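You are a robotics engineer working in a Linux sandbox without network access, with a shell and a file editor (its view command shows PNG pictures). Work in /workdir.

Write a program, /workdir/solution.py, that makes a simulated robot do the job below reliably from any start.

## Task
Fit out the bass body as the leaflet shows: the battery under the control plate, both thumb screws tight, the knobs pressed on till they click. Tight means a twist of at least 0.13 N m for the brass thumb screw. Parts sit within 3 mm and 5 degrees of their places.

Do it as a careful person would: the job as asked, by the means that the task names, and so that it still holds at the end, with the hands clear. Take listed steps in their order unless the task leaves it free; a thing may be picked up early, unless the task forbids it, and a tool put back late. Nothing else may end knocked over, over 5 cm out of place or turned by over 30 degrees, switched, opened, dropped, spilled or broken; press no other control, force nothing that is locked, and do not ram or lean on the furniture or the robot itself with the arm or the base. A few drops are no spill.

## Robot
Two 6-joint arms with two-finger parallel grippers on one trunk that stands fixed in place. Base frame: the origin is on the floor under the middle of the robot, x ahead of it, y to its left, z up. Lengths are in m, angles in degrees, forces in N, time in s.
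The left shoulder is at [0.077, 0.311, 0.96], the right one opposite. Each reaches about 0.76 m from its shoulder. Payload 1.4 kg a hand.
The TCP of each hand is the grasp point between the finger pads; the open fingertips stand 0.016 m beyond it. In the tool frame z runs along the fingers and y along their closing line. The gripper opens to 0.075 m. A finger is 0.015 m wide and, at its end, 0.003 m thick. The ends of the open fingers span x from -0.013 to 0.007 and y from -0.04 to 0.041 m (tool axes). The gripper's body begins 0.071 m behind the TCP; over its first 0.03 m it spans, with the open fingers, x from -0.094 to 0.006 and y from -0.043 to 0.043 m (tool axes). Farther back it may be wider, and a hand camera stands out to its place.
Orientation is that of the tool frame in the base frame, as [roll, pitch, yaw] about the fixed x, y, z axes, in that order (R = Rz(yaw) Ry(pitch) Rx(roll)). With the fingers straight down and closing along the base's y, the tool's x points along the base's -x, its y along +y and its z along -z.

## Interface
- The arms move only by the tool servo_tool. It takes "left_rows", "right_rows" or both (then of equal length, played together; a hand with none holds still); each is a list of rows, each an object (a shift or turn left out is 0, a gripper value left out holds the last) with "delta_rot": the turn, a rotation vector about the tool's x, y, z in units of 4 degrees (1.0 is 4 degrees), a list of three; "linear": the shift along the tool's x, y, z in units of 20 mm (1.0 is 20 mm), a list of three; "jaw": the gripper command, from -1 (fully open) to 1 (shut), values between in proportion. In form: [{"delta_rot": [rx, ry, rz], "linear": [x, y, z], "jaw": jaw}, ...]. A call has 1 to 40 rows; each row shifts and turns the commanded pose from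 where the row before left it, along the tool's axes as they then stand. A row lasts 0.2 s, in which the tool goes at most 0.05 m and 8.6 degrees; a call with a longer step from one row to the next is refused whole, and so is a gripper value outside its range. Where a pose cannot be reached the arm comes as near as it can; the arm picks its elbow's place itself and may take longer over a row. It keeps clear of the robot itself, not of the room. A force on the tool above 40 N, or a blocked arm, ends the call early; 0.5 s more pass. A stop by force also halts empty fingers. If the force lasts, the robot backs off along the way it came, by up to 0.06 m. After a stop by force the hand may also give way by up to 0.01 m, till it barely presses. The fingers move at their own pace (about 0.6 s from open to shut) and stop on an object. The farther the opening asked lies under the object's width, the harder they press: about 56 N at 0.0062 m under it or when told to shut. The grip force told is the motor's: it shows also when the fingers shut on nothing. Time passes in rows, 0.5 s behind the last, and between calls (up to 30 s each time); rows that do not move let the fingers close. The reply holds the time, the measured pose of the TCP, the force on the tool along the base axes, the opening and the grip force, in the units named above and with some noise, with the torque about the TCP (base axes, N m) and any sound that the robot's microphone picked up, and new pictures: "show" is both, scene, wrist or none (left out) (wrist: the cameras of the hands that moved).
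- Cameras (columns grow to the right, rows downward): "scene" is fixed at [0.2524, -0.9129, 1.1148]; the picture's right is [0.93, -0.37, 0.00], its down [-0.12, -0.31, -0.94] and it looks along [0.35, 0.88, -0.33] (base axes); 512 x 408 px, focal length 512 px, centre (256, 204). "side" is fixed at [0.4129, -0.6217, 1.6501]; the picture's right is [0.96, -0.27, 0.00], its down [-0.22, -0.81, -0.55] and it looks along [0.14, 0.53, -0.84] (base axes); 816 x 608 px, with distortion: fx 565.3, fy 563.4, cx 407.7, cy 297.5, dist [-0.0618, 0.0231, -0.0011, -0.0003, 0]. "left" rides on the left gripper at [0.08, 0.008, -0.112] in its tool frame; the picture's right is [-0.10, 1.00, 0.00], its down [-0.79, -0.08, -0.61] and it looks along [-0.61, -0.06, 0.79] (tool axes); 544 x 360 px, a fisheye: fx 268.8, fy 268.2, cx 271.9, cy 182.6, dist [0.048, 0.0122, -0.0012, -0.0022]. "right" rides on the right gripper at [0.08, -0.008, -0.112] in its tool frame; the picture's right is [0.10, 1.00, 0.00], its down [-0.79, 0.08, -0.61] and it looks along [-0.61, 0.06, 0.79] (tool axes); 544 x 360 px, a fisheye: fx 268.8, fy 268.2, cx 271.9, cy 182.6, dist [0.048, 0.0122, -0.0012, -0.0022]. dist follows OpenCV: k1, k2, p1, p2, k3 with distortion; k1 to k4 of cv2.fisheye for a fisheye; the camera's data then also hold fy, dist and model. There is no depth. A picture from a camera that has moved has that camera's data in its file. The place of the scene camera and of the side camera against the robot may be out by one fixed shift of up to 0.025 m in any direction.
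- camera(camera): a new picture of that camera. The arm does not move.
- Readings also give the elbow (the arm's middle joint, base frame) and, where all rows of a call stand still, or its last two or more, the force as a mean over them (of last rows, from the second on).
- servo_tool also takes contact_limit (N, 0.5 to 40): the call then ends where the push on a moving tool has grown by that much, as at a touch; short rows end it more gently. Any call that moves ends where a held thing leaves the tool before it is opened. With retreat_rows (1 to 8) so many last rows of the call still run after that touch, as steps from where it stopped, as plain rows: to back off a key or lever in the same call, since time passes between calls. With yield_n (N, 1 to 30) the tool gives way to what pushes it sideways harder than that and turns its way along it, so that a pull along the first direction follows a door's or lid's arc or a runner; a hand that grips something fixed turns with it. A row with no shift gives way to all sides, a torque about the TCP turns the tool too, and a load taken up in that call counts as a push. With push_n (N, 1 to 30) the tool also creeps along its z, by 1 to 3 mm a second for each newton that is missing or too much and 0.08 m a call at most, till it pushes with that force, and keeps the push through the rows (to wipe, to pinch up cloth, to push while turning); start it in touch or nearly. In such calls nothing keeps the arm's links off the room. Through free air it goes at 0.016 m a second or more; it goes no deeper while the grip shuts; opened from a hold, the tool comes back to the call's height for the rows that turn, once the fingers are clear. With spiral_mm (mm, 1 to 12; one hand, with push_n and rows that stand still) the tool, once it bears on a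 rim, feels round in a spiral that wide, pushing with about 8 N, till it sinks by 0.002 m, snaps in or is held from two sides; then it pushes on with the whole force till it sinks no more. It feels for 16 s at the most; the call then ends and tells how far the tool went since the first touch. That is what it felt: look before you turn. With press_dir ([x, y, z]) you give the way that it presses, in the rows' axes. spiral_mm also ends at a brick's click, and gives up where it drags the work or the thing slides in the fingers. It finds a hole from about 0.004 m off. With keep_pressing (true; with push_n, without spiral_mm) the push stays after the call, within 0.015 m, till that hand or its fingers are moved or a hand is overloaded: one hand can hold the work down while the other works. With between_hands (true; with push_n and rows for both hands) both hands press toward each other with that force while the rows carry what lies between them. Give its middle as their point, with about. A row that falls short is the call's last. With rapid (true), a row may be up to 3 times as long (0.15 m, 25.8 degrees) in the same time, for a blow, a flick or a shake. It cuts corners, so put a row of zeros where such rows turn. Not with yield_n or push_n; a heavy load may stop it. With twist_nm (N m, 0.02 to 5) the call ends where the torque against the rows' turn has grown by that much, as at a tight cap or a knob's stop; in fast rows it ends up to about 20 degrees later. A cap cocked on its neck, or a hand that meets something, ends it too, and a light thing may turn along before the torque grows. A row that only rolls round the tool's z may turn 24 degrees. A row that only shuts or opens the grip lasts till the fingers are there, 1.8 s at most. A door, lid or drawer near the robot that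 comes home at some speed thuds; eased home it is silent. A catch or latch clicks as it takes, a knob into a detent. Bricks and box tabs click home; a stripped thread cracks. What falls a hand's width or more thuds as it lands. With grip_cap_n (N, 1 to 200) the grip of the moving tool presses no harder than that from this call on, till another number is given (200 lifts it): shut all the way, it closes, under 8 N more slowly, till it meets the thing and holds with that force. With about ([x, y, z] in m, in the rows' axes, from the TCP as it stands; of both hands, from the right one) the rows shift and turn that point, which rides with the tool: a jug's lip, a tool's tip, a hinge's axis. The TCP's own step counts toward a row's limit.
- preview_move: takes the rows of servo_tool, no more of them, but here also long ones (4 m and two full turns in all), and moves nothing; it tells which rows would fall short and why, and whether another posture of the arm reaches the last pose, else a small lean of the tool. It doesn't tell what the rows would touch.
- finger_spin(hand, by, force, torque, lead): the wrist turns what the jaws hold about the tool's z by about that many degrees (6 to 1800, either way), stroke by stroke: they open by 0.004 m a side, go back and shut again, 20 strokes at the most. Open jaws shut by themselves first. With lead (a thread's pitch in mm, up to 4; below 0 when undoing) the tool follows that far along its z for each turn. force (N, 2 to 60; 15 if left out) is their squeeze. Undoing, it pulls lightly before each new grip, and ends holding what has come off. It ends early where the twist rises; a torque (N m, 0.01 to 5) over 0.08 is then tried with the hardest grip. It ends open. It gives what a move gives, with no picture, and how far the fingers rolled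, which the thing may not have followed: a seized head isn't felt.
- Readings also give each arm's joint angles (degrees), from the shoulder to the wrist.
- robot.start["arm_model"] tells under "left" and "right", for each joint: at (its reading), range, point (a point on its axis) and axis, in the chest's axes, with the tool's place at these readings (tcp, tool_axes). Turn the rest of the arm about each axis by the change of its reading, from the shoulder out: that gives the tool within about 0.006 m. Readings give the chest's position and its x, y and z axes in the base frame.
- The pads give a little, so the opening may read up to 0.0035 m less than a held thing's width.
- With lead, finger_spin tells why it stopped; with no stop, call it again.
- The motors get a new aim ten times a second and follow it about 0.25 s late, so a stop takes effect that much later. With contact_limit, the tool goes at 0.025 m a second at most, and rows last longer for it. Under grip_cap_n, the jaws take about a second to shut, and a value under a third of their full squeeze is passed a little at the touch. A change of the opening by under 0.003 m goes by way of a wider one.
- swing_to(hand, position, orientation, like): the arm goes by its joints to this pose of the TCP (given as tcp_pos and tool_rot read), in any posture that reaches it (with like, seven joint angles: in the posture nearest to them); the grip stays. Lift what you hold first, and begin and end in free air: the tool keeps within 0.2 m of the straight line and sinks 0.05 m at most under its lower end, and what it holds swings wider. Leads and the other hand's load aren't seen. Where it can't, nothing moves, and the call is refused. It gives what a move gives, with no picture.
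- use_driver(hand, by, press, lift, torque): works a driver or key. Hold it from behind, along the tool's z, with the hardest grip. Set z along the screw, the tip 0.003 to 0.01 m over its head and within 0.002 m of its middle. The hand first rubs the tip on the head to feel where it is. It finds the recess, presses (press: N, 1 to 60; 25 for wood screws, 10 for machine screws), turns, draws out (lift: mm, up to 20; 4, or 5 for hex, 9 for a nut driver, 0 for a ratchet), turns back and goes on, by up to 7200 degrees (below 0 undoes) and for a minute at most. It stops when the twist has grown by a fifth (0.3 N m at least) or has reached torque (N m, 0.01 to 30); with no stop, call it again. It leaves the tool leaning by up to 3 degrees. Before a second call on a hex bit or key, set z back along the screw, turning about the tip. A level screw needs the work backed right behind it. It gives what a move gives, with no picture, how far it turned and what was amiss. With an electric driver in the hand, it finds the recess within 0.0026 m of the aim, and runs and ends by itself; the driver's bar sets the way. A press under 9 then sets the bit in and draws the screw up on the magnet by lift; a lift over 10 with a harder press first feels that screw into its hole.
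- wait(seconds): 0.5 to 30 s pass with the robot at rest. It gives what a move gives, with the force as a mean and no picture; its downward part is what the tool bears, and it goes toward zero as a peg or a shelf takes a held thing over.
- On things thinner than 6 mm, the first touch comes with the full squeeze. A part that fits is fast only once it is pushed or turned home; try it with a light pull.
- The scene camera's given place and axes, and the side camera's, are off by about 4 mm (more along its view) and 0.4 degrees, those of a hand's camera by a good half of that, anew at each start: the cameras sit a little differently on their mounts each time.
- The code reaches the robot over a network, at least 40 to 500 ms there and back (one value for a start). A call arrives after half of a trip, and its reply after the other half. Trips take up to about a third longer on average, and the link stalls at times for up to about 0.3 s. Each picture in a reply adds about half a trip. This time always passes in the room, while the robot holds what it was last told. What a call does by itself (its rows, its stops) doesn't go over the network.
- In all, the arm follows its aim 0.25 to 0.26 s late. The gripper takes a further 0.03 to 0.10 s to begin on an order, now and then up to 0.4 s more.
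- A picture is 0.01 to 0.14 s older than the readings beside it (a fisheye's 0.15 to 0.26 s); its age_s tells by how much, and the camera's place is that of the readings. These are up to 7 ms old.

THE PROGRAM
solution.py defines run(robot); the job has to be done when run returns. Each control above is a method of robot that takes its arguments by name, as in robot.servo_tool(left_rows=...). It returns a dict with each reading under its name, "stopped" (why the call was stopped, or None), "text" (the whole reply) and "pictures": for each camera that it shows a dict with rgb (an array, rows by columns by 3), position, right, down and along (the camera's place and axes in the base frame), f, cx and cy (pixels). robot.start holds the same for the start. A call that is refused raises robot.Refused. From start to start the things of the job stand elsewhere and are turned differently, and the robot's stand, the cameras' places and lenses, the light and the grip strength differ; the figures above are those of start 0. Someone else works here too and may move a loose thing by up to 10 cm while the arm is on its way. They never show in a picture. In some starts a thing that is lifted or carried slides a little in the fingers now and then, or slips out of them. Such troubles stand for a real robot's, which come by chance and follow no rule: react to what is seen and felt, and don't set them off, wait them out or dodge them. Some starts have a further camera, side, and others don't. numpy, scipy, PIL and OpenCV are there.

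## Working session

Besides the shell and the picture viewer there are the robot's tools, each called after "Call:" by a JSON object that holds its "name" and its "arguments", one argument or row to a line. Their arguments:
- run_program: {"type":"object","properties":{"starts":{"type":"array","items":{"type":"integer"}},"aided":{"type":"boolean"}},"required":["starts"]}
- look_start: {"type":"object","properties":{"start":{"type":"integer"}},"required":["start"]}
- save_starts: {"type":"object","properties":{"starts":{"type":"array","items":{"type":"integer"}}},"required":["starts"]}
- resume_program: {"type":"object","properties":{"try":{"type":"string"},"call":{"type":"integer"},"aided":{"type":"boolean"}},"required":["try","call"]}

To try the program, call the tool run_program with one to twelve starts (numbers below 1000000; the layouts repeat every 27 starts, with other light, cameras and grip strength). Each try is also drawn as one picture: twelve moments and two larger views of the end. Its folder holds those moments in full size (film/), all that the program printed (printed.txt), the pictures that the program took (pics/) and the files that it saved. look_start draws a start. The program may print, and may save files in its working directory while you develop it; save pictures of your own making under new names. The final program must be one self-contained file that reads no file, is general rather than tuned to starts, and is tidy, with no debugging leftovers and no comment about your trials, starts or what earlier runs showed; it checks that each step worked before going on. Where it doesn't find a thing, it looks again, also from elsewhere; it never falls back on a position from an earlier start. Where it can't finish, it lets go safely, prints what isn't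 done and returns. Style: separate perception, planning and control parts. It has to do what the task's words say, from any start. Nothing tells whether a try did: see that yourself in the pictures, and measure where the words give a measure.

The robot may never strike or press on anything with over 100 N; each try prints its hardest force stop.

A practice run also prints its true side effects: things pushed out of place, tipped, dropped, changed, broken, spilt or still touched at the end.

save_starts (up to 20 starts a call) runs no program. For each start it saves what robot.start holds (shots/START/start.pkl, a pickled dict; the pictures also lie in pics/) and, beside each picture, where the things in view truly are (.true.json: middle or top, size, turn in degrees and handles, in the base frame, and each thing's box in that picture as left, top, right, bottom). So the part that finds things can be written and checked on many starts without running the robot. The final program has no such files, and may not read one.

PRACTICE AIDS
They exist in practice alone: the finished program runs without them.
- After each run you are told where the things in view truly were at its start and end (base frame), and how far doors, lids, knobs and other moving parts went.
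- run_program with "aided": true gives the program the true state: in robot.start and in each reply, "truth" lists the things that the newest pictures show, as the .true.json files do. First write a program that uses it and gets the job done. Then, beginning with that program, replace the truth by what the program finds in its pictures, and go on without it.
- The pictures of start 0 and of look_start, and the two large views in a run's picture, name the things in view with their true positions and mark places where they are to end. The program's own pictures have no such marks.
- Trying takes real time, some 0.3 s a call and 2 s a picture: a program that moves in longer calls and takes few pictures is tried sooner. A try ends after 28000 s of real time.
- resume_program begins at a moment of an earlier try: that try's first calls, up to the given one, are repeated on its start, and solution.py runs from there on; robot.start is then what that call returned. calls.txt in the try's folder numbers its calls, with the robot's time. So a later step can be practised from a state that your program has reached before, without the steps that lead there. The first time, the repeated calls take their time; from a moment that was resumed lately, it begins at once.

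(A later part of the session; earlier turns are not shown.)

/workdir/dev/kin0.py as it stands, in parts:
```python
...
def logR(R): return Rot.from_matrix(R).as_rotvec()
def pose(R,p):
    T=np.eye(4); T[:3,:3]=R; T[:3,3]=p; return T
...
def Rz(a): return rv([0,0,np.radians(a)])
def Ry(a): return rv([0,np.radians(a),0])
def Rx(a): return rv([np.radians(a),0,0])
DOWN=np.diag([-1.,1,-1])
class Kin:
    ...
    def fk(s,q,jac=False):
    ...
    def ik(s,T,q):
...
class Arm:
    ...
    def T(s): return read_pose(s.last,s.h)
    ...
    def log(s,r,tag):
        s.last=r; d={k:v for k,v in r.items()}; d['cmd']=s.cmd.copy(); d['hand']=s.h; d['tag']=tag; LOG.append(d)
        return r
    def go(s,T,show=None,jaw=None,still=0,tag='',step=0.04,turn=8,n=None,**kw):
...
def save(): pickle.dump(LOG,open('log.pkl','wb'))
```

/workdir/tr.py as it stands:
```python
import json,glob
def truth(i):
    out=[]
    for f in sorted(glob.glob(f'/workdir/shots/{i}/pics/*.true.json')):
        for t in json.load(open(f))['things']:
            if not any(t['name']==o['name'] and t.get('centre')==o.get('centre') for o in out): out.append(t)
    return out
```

```bash
cd /workdir; cat > dev/cam0.py <<'E'
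import numpy as np, cv2
class Cam:
    def __init__(s,p,T=None):
        s.p=p; s.f=np.array([p['f'],p.get('fy',p['f'])]); s.c=np.array([p['cx'],p['cy']]); s.model=p.get('model'); s.d=np.array(p.get('dist',[0]*5),float)
        u,_,v=np.linalg.svd(np.array([p['right'],p['down'],p['along']]).T)
        s.T=np.eye(4); s.T[:3,:3]=u@v; s.T[:3,3]=p['position']
        if T is not None: s.T=T
        s.K=np.array([[s.f[0],0,s.c[0]],[0,s.f[1],s.c[1]],[0,0,1]])
    def pc(s,X):
        X=np.asarray(X,float)
        if s.model=='fisheye':
            r=np.hypot(X[...,0],X[...,1])+1e-12; t=np.arctan2(r,X[...,2]); t2=t*t;d=s.d
            k=t*(1+t2*(d[0]+t2*(d[1]+t2*(d[2]+t2*d[3]))))/r
            return X[...,:2]*k[...,None]*s.f+s.c
        x=X[...,0]/X[...,2];y=X[...,1]/X[...,2];r2=x*x+y*y;k1,k2,p1,p2,k3=s.d
        k=1+r2*(k1+r2*(k2+r2*k3))
        return np.stack([x*k+2*p1*x*y+p2*(r2+2*x*x),y*k+p1*(r2+2*y*y)+2*p2*x*y],-1)*s.f+s.c
    def proj(s,X): return s.pc((np.asarray(X,float)-s.T[:3,3])@s.T[:3,:3])
    def rayc(s,uv):
        uv=np.asarray(uv,float).reshape(-1,1,2)
        n=(cv2.fisheye.undistortPoints(uv,s.K,s.d) if s.model=='fisheye' else cv2.undistortPoints(uv,s.K,s.d)).reshape(-1,2)
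        d=np.c_[n,np.ones(len(n))]; return d/np.linalg.norm(d,axis=1)[:,None]
    def ray(s,uv): return s.rayc(uv)@s.T[:3,:3].T
    def plane(s,uv,z):
        d=s.ray(uv); return s.T[:3,3]+d*((z-s.T[2,3])/d[:,2])[:,None]
    def ortho(s,x0,x1,y0,y1,z,res,interp=cv2.INTER_CUBIC):
        X,Y=np.meshgrid(np.arange(x0,x1-1e-9,res),np.arange(y1,y0+1e-9,-res))
        uv=s.proj(np.stack([X,Y,np.full_like(X,z)],-1)).astype(np.float32)
        return cv2.remap(s.p['rgb'],uv[...,0],uv[...,1],interp)
def tri(obs):
    A=np.zeros((3,3));b=np.zeros(3)
    for c,uv in obs:
        d=c.ray(uv)[0];M=np.eye(3)-np.outer(d,d);A+=M;b+=M@c.T[:3,3]
    return np.linalg.solve(A,b)
def wr(n,im): cv2.imwrite('/workdir/v/'+n+'.png',np.ascontiguousarray(im[...,::-1]) if im.ndim==3 else im)
def grid(ims,n):
    h=max(i.shape[0] for i in ims);w=max(i.shape[1] for i in ims)
    ims=[cv2.copyMakeBorder(i,0,h-i.shape[0],0,w-i.shape[1],cv2.BORDER_CONSTANT) for i in ims]
    ims=ims+[np.zeros_like(ims[0])]*(-len(ims)%n)
    return np.vstack([np.hstack(ims[i:i+n]) for i in range(0,len(ims),n)])
def up(im,k): return cv2.resize(im,None,fx=k,fy=k,interpolation=cv2.INTER_CUBIC if k>1 else cv2.INTER_AREA)
E
cd dev; python3 -c "
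from cam0 import *; from kin0 import *
d=pickle.load(open('../shots/0/start.pkl','rb'))
a=Cam(d['pictures']['side']);b=Cam(d['pictures']['scene'])
for u,v in [((586,53),(368,72)),((705,203),(495,90)),((583,309),(416,230))]: print(tri([(a,u),(b,v)]))
print(a.plane([(499,164),(583,309),(526,56),(795,475),(430,90),(237,150),(310,550)],0.72))
d=pickle.load(open('../shots/3/start.pkl','rb'))
k=Kin(d,'right')
for z in (0.73,0.78,0.85,0.95,1.05):
  for yaw in (0,90):
    o=[]
    for tilt in (-30,-15,0,15,30,45,60):
        ok=[r for r in np.arange(0.05,0.85,0.01) if k.ik(pose(Ry(-tilt)@Rz(yaw)@DOWN,[0.06+r,-0.3,z]),np.radians([0,50,70,40,90,yaw])) is not None]
        o.append((tilt,round(float(min(ok)),2),round(float(max(ok)),2)) if ok else None)
    print(z,yaw,o)
"
```

```text
[1.02000431 0.25204882 0.9947475 ]
[ 1.02856594 -0.16377637  0.9953825 ]
[ 0.8899764  -0.15798662  0.72956824]
[[ 0.8781418   0.26602865  0.72      ]
 [ 0.89604    -0.15390371  0.72      ]
 [ 1.10233645  0.64833091  0.72      ]
 [ 1.10326428 -0.55194461  0.72      ]
 [ 0.80160916  0.57219751  0.72      ]
 [ 0.29187886  0.47821932  0.72      ]
 [ 0.3056443  -0.44581433  0.72      ]]
0.73 0 [(-30, 0.05, 0.36), (-15, 0.05, 0.43), (0, 0.07, 0.49), (15, 0.13, 0.55), (30, 0.19, 0.61), (45, 0.24, 0.67), (60, 0.35, 0.71)]
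0.73 90 [(-30, 0.05, 0.14), (-15, 0.05, 0.19), (0, 0.1, 0.22), (15, 0.16, 0.19), None, None, None]
0.78 0 [(-30, 0.05, 0.35), (-15, 0.05, 0.42), (0, 0.05, 0.48), (15, 0.1, 0.55), (30, 0.18, 0.61), (45, 0.25, 0.67), (60, 0.29, 0.72)]
0.78 90 [(-30, 0.05, 0.13), (-15, 0.05, 0.17), (0, 0.07, 0.21), (15, 0.14, 0.2), None, None, None]
0.85 0 [(-30, 0.05, 0.31), (-15, 0.05, 0.39), (0, 0.05, 0.47), (15, 0.05, 0.53), (30, 0.07, 0.6), (45, 0.14, 0.66), (60, 0.28, 0.72)]
0.85 90 [(-30, 0.05, 0.12), (-15, 0.05, 0.17), (0, 0.05, 0.17), (15, 0.05, 0.06), (30, 0.05, 0.27), (45, 0.05, 0.11), None]
0.95 0 [(-30, 0.05, 0.16), (-15, 0.05, 0.3), (0, 0.05, 0.41), (15, 0.05, 0.5), (30, 0.05, 0.56), (45, 0.07, 0.63), (60, 0.16, 0.7)]
0.95 90 [None, (-15, 0.08, 0.16), (0, 0.06, 0.18), (15, 0.07, 0.07), None, (45, 0.18, 0.31), (60, 0.14, 0.19)]
1.05 0 [None, None, None, (15, 0.12, 0.41), (30, 0.08, 0.5), (45, 0.05, 0.58), (60, 0.05, 0.65)]
1.05 90 [None, None, None, (15, 0.15, 0.2), (30, 0.16, 0.19), (45, 0.14, 0.25), (60, 0.22, 0.31)]
```

```bash
cd /workdir/dev; cat >> kin0.py <<'E'
def aik(T,hand):
    sg=1 if hand=='right' else -1
    T=np.asarray(T); x,y,z,p=T[...,:3,0],T[...,:3,1],T[...,:3,2],T[...,:3,3]
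    W=p-0.044*x-0.1665*z-np.array([0.06,-0.3*sg,0.96])
    az=np.arctan2(W[...,1],W[...,0]); c,s=np.cos(az),np.sin(az)
    zr=z[...,0]*c+z[...,1]*s; zn=-z[...,0]*s+z[...,1]*c
    pitch=np.pi-np.arctan2(zr,-z[...,2])
    q5=np.pi/2-sg*np.arcsin(np.clip(zn,-1,1))
    q6=sg*np.arctan2(-x[...,0]*s+x[...,1]*c,-y[...,0]*s+y[...,1]*c)
    r=np.hypot(W[...,0],W[...,1])-0.02-0.074*np.sin(pitch); h=W[...,2]-0.074*np.cos(pitch)
    a,b=0.264,0.2523
    cs=(r*r+h*h-a*a-b*b)/(2*a*b)
    e=np.arccos(np.where(np.abs(cs)<=1,cs,np.nan))
    q2=np.arctan2(r,h)-np.arctan2(b*np.sin(e),a+b*np.cos(e)); q3=e+np.radians(13.76)
    return np.stack([sg*az,q2,q3,pitch-q2-q3,q5,q6],-1)
RNG=np.radians([[-148,173],[-88,118],[2,175],[-88,88],[2,178],[-118,118]])
def okq(q,m=3,bend=12):
    m=np.radians(m); return np.all((q>RNG[:,0]+m)&(q<RNG[:,1]-m),-1)&(q[...,2]>np.radians(13.76+bend))
E
python3 -c "
from cam0 import *; from kin0 import *
import sys; sys.path.append('..')
from tr import *
np.set_printoptions(suppress=True,precision=2,linewidth=200)
d=pickle.load(open('../shots/3/start.pkl','rb'))
for h in ('left','right'):
    k=Kin(d,h)
    for q in ([20,40,60,30,70,50],[-30,60,40,-10,120,-100]):
        print(q,np.degrees(aik(k.fk(np.radians(q)),h)))
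o=[]
for i in range(27):
    for t in truth(i):
        c=t['centre']; r=np.hypot(c[0]-0.06,abs(c[1])-0.3)
        if 'body' not in t['name'] and (r>0.62 or r<0.16): o.append((round(float(r),3),i,t['name'][-12:],c[:2],t['yaw']))
for x in sorted(o): print(x)
"
```

```text
[20, 40, 60, 30, 70, 50] [20.   39.92 60.09 29.99 70.   49.99]
[-30, 60, 40, -10, 120, -100] [ -30.     59.81   40.36  -10.17  120.   -100.  ]
[20, 40, 60, 30, 70, 50] [19.98 39.95 60.08 29.98 69.99 49.99]
[-30, 60, 40, -10, 120, -100] [ -29.99   59.89   40.24  -10.13  120.01 -100.  ]
(0.143, 21, ' thumb screw', [0.202, -0.286], 161.0)
(0.145, 3, 'cream pickup', [0.203, 0.278], -149.0)
(0.147, 2, 'cream pickup', [0.206, 0.283], -155.0)
(0.153, 3, 'control knob', [0.206, -0.253], -93.0)
(0.155, 20, 'control knob', [0.185, -0.208], 151.0)
(0.625, 10, 'brass saddle', [0.676, 0.193], -71.0)
(0.63, 13, 'cream pickup', [0.681, 0.408], -14.0)
(0.63, 15, ' thumb screw', [0.687, -0.365], -137.0)
(0.631, 6, 'control knob', [0.691, -0.325], -159.0)
(0.631, 13, 'd thumb rest', [0.69, -0.27], -117.0)
(0.631, 23, ' thumb screw', [0.691, -0.298], 124.0)
(0.636, 14, 'd thumb rest', [0.67, -0.479], -77.0)
(0.641, 15, 'control knob', [0.675, -0.48], 4.0)
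(0.645, 11, 'ontrol plate', [0.704, -0.27], 70.0)
(0.648, 1, 'cream pickup', [0.705, 0.238], 58.0)
(0.65, 5, 'cream pickup', [0.705, 0.22], -31.0)
(0.65, 11, 'cream pickup', [0.705, 0.221], 26.0)
(0.653, 26, 'brass saddle', [0.71, 0.235], 124.0)
(0.655, 26, 'd thumb rest', [0.715, -0.285], 159.0)
(0.659, 17, 'lock battery', [0.707, -0.175], -171.0)
(0.66, 15, 'control knob', [0.719, -0.268], 4.0)
(0.662, 14, 'black pickup', [0.7, 0.13], 22.0)
(0.663, 0, 'brass saddle', [0.723, 0.317], 153.0)
(0.664, 23, 'cream pickup', [0.713, 0.181], -91.0)
(0.665, 11, 'brass saddle', [0.725, 0.31], 34.0)
(0.667, 23, 'cream pickup', [0.727, 0.284], 108.0)
(0.668, 26, 'black pickup', [0.714, 0.166], 63.0)
(0.672, 18, 'brass saddle', [0.732, 0.287], -71.0)
(0.675, 19, 'brass saddle', [0.706, 0.103], -89.0)
(0.677, 8, 'control knob', [0.736, -0.335], 41.0)
(0.683, 7, 'control knob', [0.742, -0.335], 102.0)
(0.688, 22, 'brass saddle', [0.737, 0.18], 67.0)
(0.689, 15, 'black pickup', [0.737, 0.171], -56.0)
(0.69, 22, 'd thumb rest', [0.75, -0.32], 144.0)
(0.695, 7, 'black pickup', [0.745, 0.182], -173.0)
(0.703, 0, ' thumb screw', [0.762, -0.271], -43.0)
(0.721, 8, 'black pickup', [0.777, 0.228], 175.0)
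(0.724, 18, ' thumb screw', [0.783, -0.262], 116.0)
(0.733, 18, 'brass saddle', [0.778, 0.153], -177.0)
```

```bash
cd /workdir; cat >> dev/kin0.py <<'E'
def look(hand,P,d,tilt,yaw=0,head=None,ang=18,side=0):
    sg=1 if hand=='right' else -1
    if head is None: head=np.degrees(np.arctan2(P[1]+0.3*sg,P[0]-0.06))
    R=Rz(head+yaw)@Ry(-tilt)@Rx(side)@DOWN
    u=np.array([-np.sin(np.radians(ang)),0,np.cos(np.radians(ang))])
    return pose(R,np.array(P)-R@(np.array([0.08,-0.008*sg,-0.112])+d*u))
E
cat dev/kin0.py > solution.py; cat >> solution.py <<'E'
def run(robot):
    np.set_printoptions(suppress=True,linewidth=200)
    rng=np.random.default_rng(0)
    th=robot.start['truth']
    try:
      for h,ys in (('right',(-0.1,0.0)),('left',(0.1,0.2))):
        a=Arm(robot,h); sg=1 if h=='right' else -1
        if h=='right':
            b=Arm(robot,'left'); b.go(pose(DOWN,[0.3,0.42,0.95]))
        else: a=b
        for y in ys:
            for f in (0.8,0.5,0.18):
                T=look(h,[0.74+0.135*f,y,0.725+0.27*f],0.19,40 if f>0.2 else 30,head=0)
                if not okq(aik(T,h)): print('no',y,f); continue
                a.go(T,show='wrist',tag='leaf',still=1)
        a.go(pose(DOWN,[0.4,-0.1*sg,0.92]))
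        n=0
        while n<22:
            P=[rng.uniform(0.26,0.5),rng.uniform(-0.05,0.12),0.765]
            T=look(h,P,rng.uniform(0.17,0.3),rng.uniform(-25,35),rng.uniform(-100,100),side=rng.uniform(-20,20))
            if not okq(aik(T,h),8) or T[2,3]<0.82: continue
            if np.linalg.norm(logR(T[:3,:3].T@a.cmd[:3,:3]))>2: continue
            a.go(T,show='wrist',tag='body',still=2); n+=1
        a.go(pose(DOWN,[0.35,-0.2*sg,0.92]))
        for t in th:
            c=t['centre']
            if 'body' in t['name'] or c[1]*sg>0: continue
            for tilt in (0,10,20,30,40):
                T=look(h,c,0.19,tilt,ang=22)
                if okq(aik(T,h),5): break
            a.go(T,show='wrist',tag=t['name'],still=2)
        for j in (-0.5,0,0.5,1): a.go(pose(DOWN,[0.35,-0.42*sg,0.92]),jaw=j,still=4,show='wrist',tag='jaw')
    finally: save()
E
```

```text
(no output)
```

Call:
{"name": "run_program", "arguments": {
  "starts": [3],
  "aided": true
}}

```text
start 3: the program ran to its end; ended at 174 s after 72 calls; force stops 0; side effects: none; picture: runs/005_start3/film.png
truly, at the start (base frame, m): sunburst bass body middle [0.456, 0.038, 0.749], turned -1.0 degrees; long black pickup middle [0.503, 0.329, 0.737], turned 0.0 degrees; short cream pickup middle [0.407, 0.47, 0.732], turned -11.0 degrees; short cream pickup middle [0.203, 0.278, 0.732], turned -149.0 degrees; brass saddle middle [0.213, 0.371, 0.727], turned 84.0 degrees; brass saddle middle [0.549, 0.343, 0.727], turned -168.0 degrees; brass saddle middle [0.588, 0.382, 0.727], turned -61.0 degrees; brass saddle middle [0.218, 0.428, 0.727], turned -19.0 degrees; rosewood thumb rest middle [0.252, -0.368, 0.728], turned 176.0 degrees; blue block battery middle [0.405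, -0.224, 0.733], turned 140.0 degrees; control plate middle [0.513, -0.247, 0.742], turned -90.0 degrees; brass thumb screw middle [0.59, -0.277, 0.73], turned 87.0 degrees; brass thumb screw middle [0.564, -0.205, 0.73], turned -67.0 degrees; black control knob middle [0.206, -0.253, 0.729], turned -93.0 degrees; black control knob middle [0.371, -0.166, 0.734], turned -163.0 degrees; black control knob middle [0.326, -0.216, 0.734], turned 28.0 degrees
truly, at the end (base frame, m): sunburst bass body middle [0.456, 0.038, 0.749], turned -1.0 degrees; long black pickup middle [0.503, 0.329, 0.737], turned 0.0 degrees; short cream pickup middle [0.407, 0.47, 0.732], turned -11.0 degrees; short cream pickup middle [0.203, 0.278, 0.732], turned -149.0 degrees; brass saddle middle [0.213, 0.371, 0.727], turned 84.0 degrees; brass saddle middle [0.549, 0.343, 0.727], turned -168.0 degrees; brass saddle middle [0.588, 0.382, 0.727], turned -61.0 degrees; brass saddle middle [0.218, 0.428, 0.727], turned -19.0 degrees; rosewood thumb rest middle [0.252, -0.368, 0.728], turned 176.0 degrees; blue block battery middle [0.404, -0.299, 0.733], turned 147.0 degrees; control plate middle [0.513, -0.247, 0.742], turned -90.0 degrees; brass thumb screw middle [0.59, -0.277, 0.73], turned 87.0 degrees; brass thumb screw middle [0.564, -0.205, 0.73], turned -67.0 degrees; black control knob middle [0.206, -0.253, 0.729], turned -93.0 degrees; black control knob middle [0.371, -0.166, 0.734], turned -163.0 degrees; black control knob middle [0.326, -0.216, 0.734], turned 28.0 degrees
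no -0.1 0.8
no -0.1 0.5
no -0.1 0.18
no 0.0 0.8
no 0.0 0.5
no 0.0 0.18
no 0.1 0.8
no 0.1 0.5
no 0.1 0.18
no 0.2 0.8
no 0.2 0.5
no 0.2 0.18
```

```bash
cd /workdir/dev; python3 -c "
from cam0 import *; from kin0 import *
L=pickle.load(open('../runs/005_start3/log.pkl','rb'))
P=[(l['tag'],l['pictures'][l['hand']]['rgb']) for l in L if l.get('pictures')]
wr('a',grid([p for t,p in P if t=='body'][0:24:2],3))
wr('b',grid([up(p[40:170,190:355],3) for t,p in P if t not in('body','jaw')],4))
wr('c',grid([p for t,p in P if t=='jaw'],3))
"
```

```text
(no output)
```

View /workdir/v/a.png

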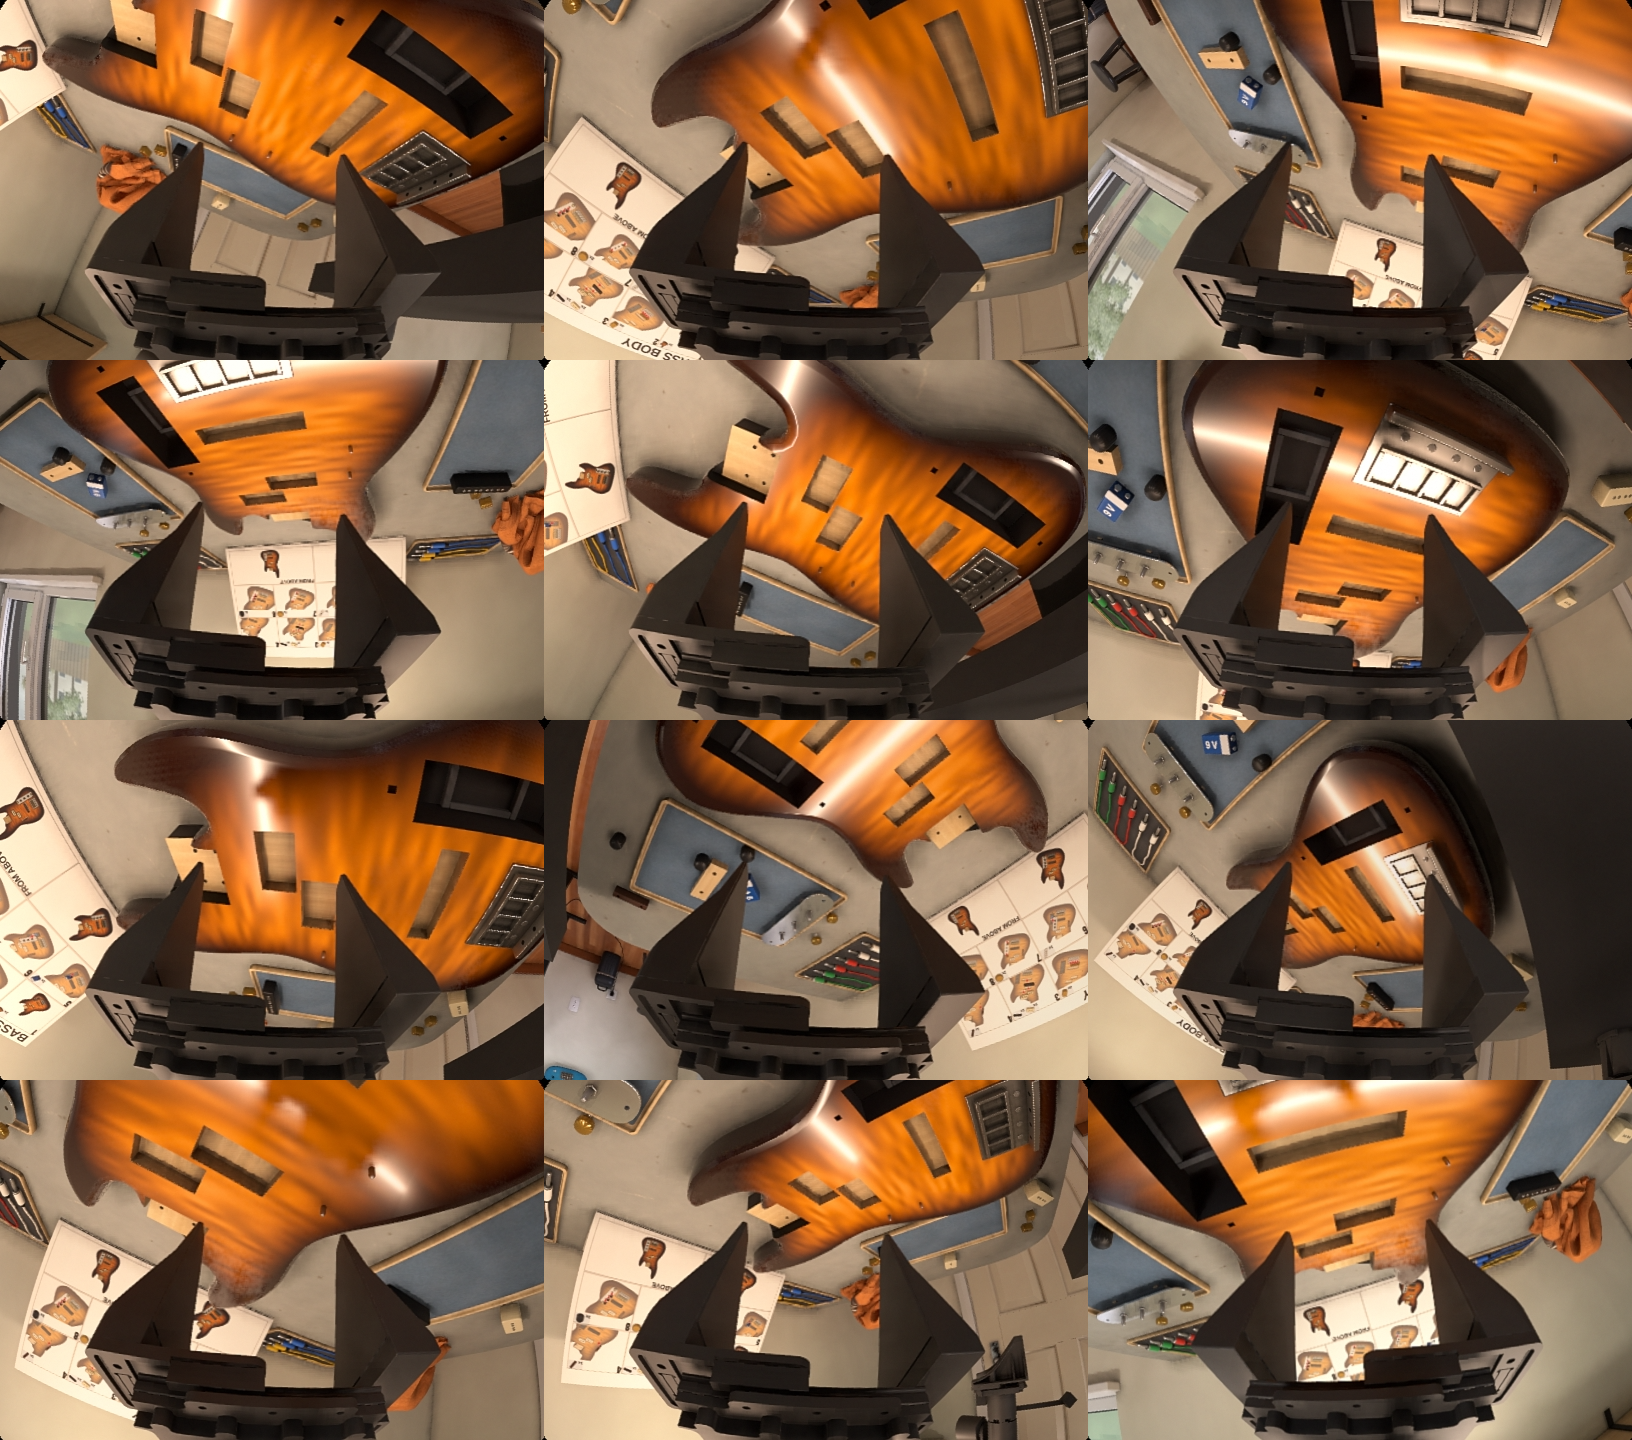

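View /workdir/v/b.png

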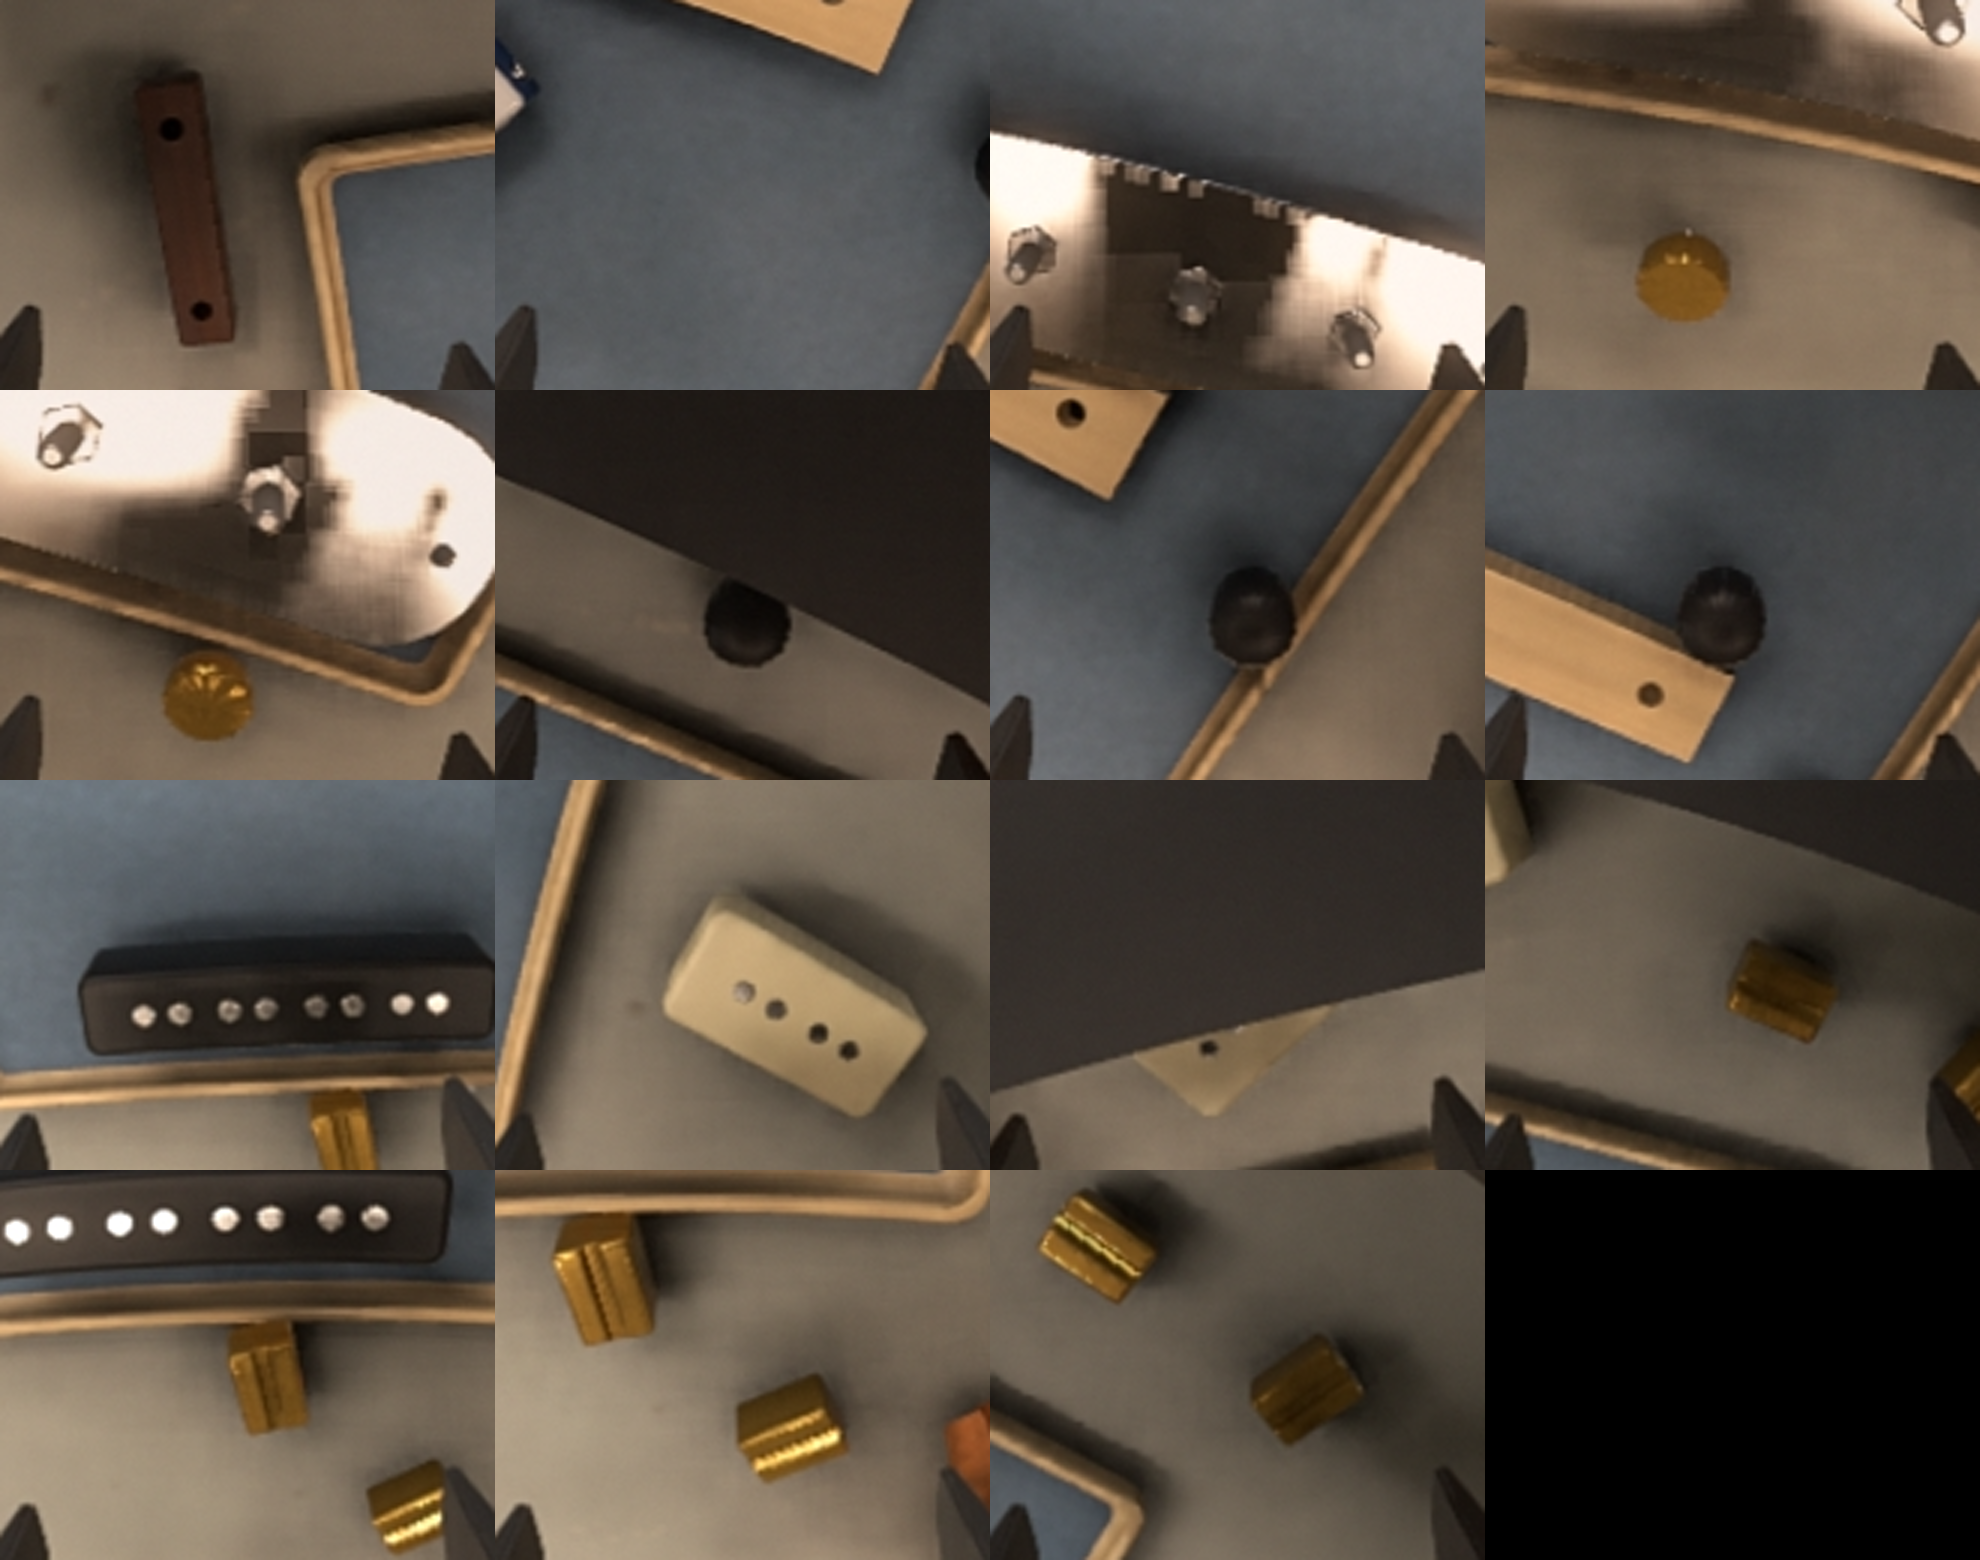

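View /workdir/v/c.png

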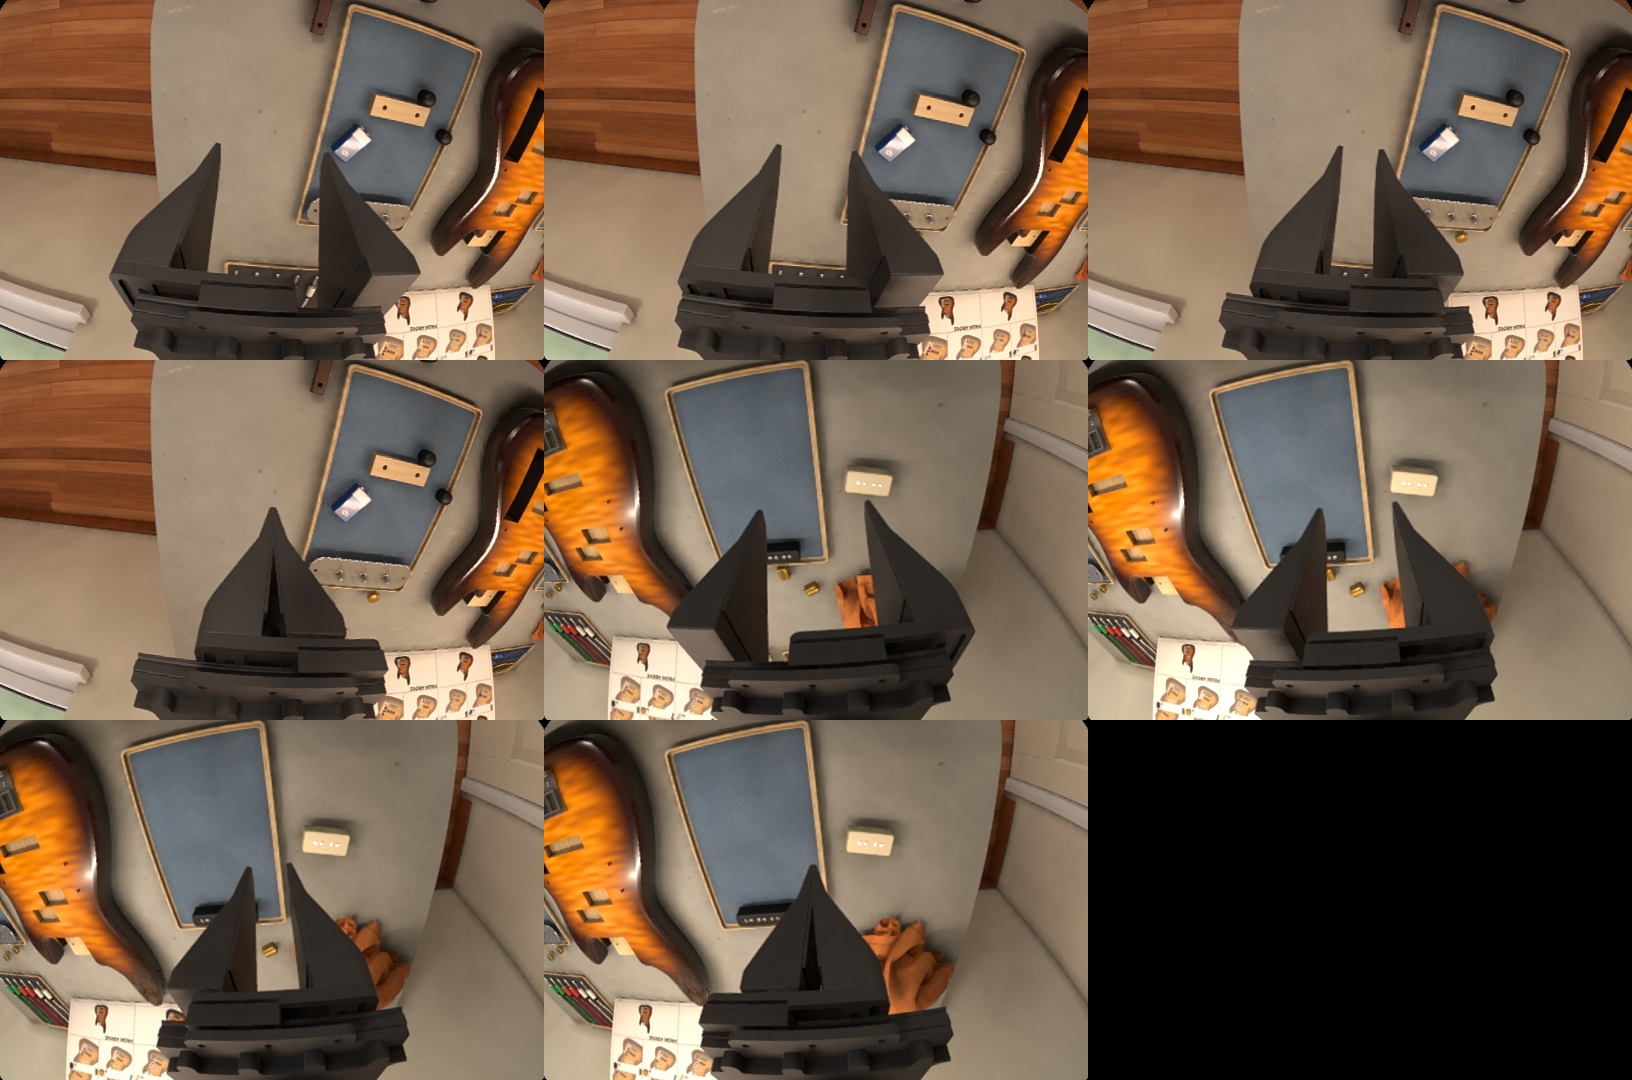

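```bash
cd /workdir/dev; cat >> cam0.py <<'E'
def rule(im,x0,y1,res,step=0.02):
    im=im.copy();h,w=im.shape[:2]
    for x in np.arange(np.ceil(x0/step-1e-9)*step,x0+w*res,step):
        u=int(round((x-x0)/res)); cv2.putText(im,str(int(round(x*1000))),(u-10,12),0,0.4,(0,255,255),1)
        for y in np.arange(np.floor(y1/step+1e-9)*step,y1-h*res,-step):
            v=int(round((y1-y)/res)); cv2.circle(im,(u,v),1,(0,255,255),-1); cv2.putText(im,str(int(round(y*1000))),(0,v+4),0,0.4,(0,255,255),1)
    return im
E
python3 -c "
from cam0 import *; from kin0 import *
L=pickle.load(open('../runs/005_start3/log.pkl','rb'))
B=[l for l in L if l['tag']=='body']
ims=[Cam(l['pictures'][l['hand']]).ortho(0.2,0.6,-0.11,0.19,0.765,0.001) for l in B]
wr('a',grid([rule(i,0.2,0.19,0.001,0.05) for i in ims[::4]],4))
d=pickle.load(open('../shots/0/start.pkl','rb'))
wr('b',rule(Cam(d['pictures']['side']).ortho(0.33,0.88,-0.13,0.22,0.765,0.0004),0.33-0.603,0.22-0.045,0.0004))
"
```

```text
(no output)
```

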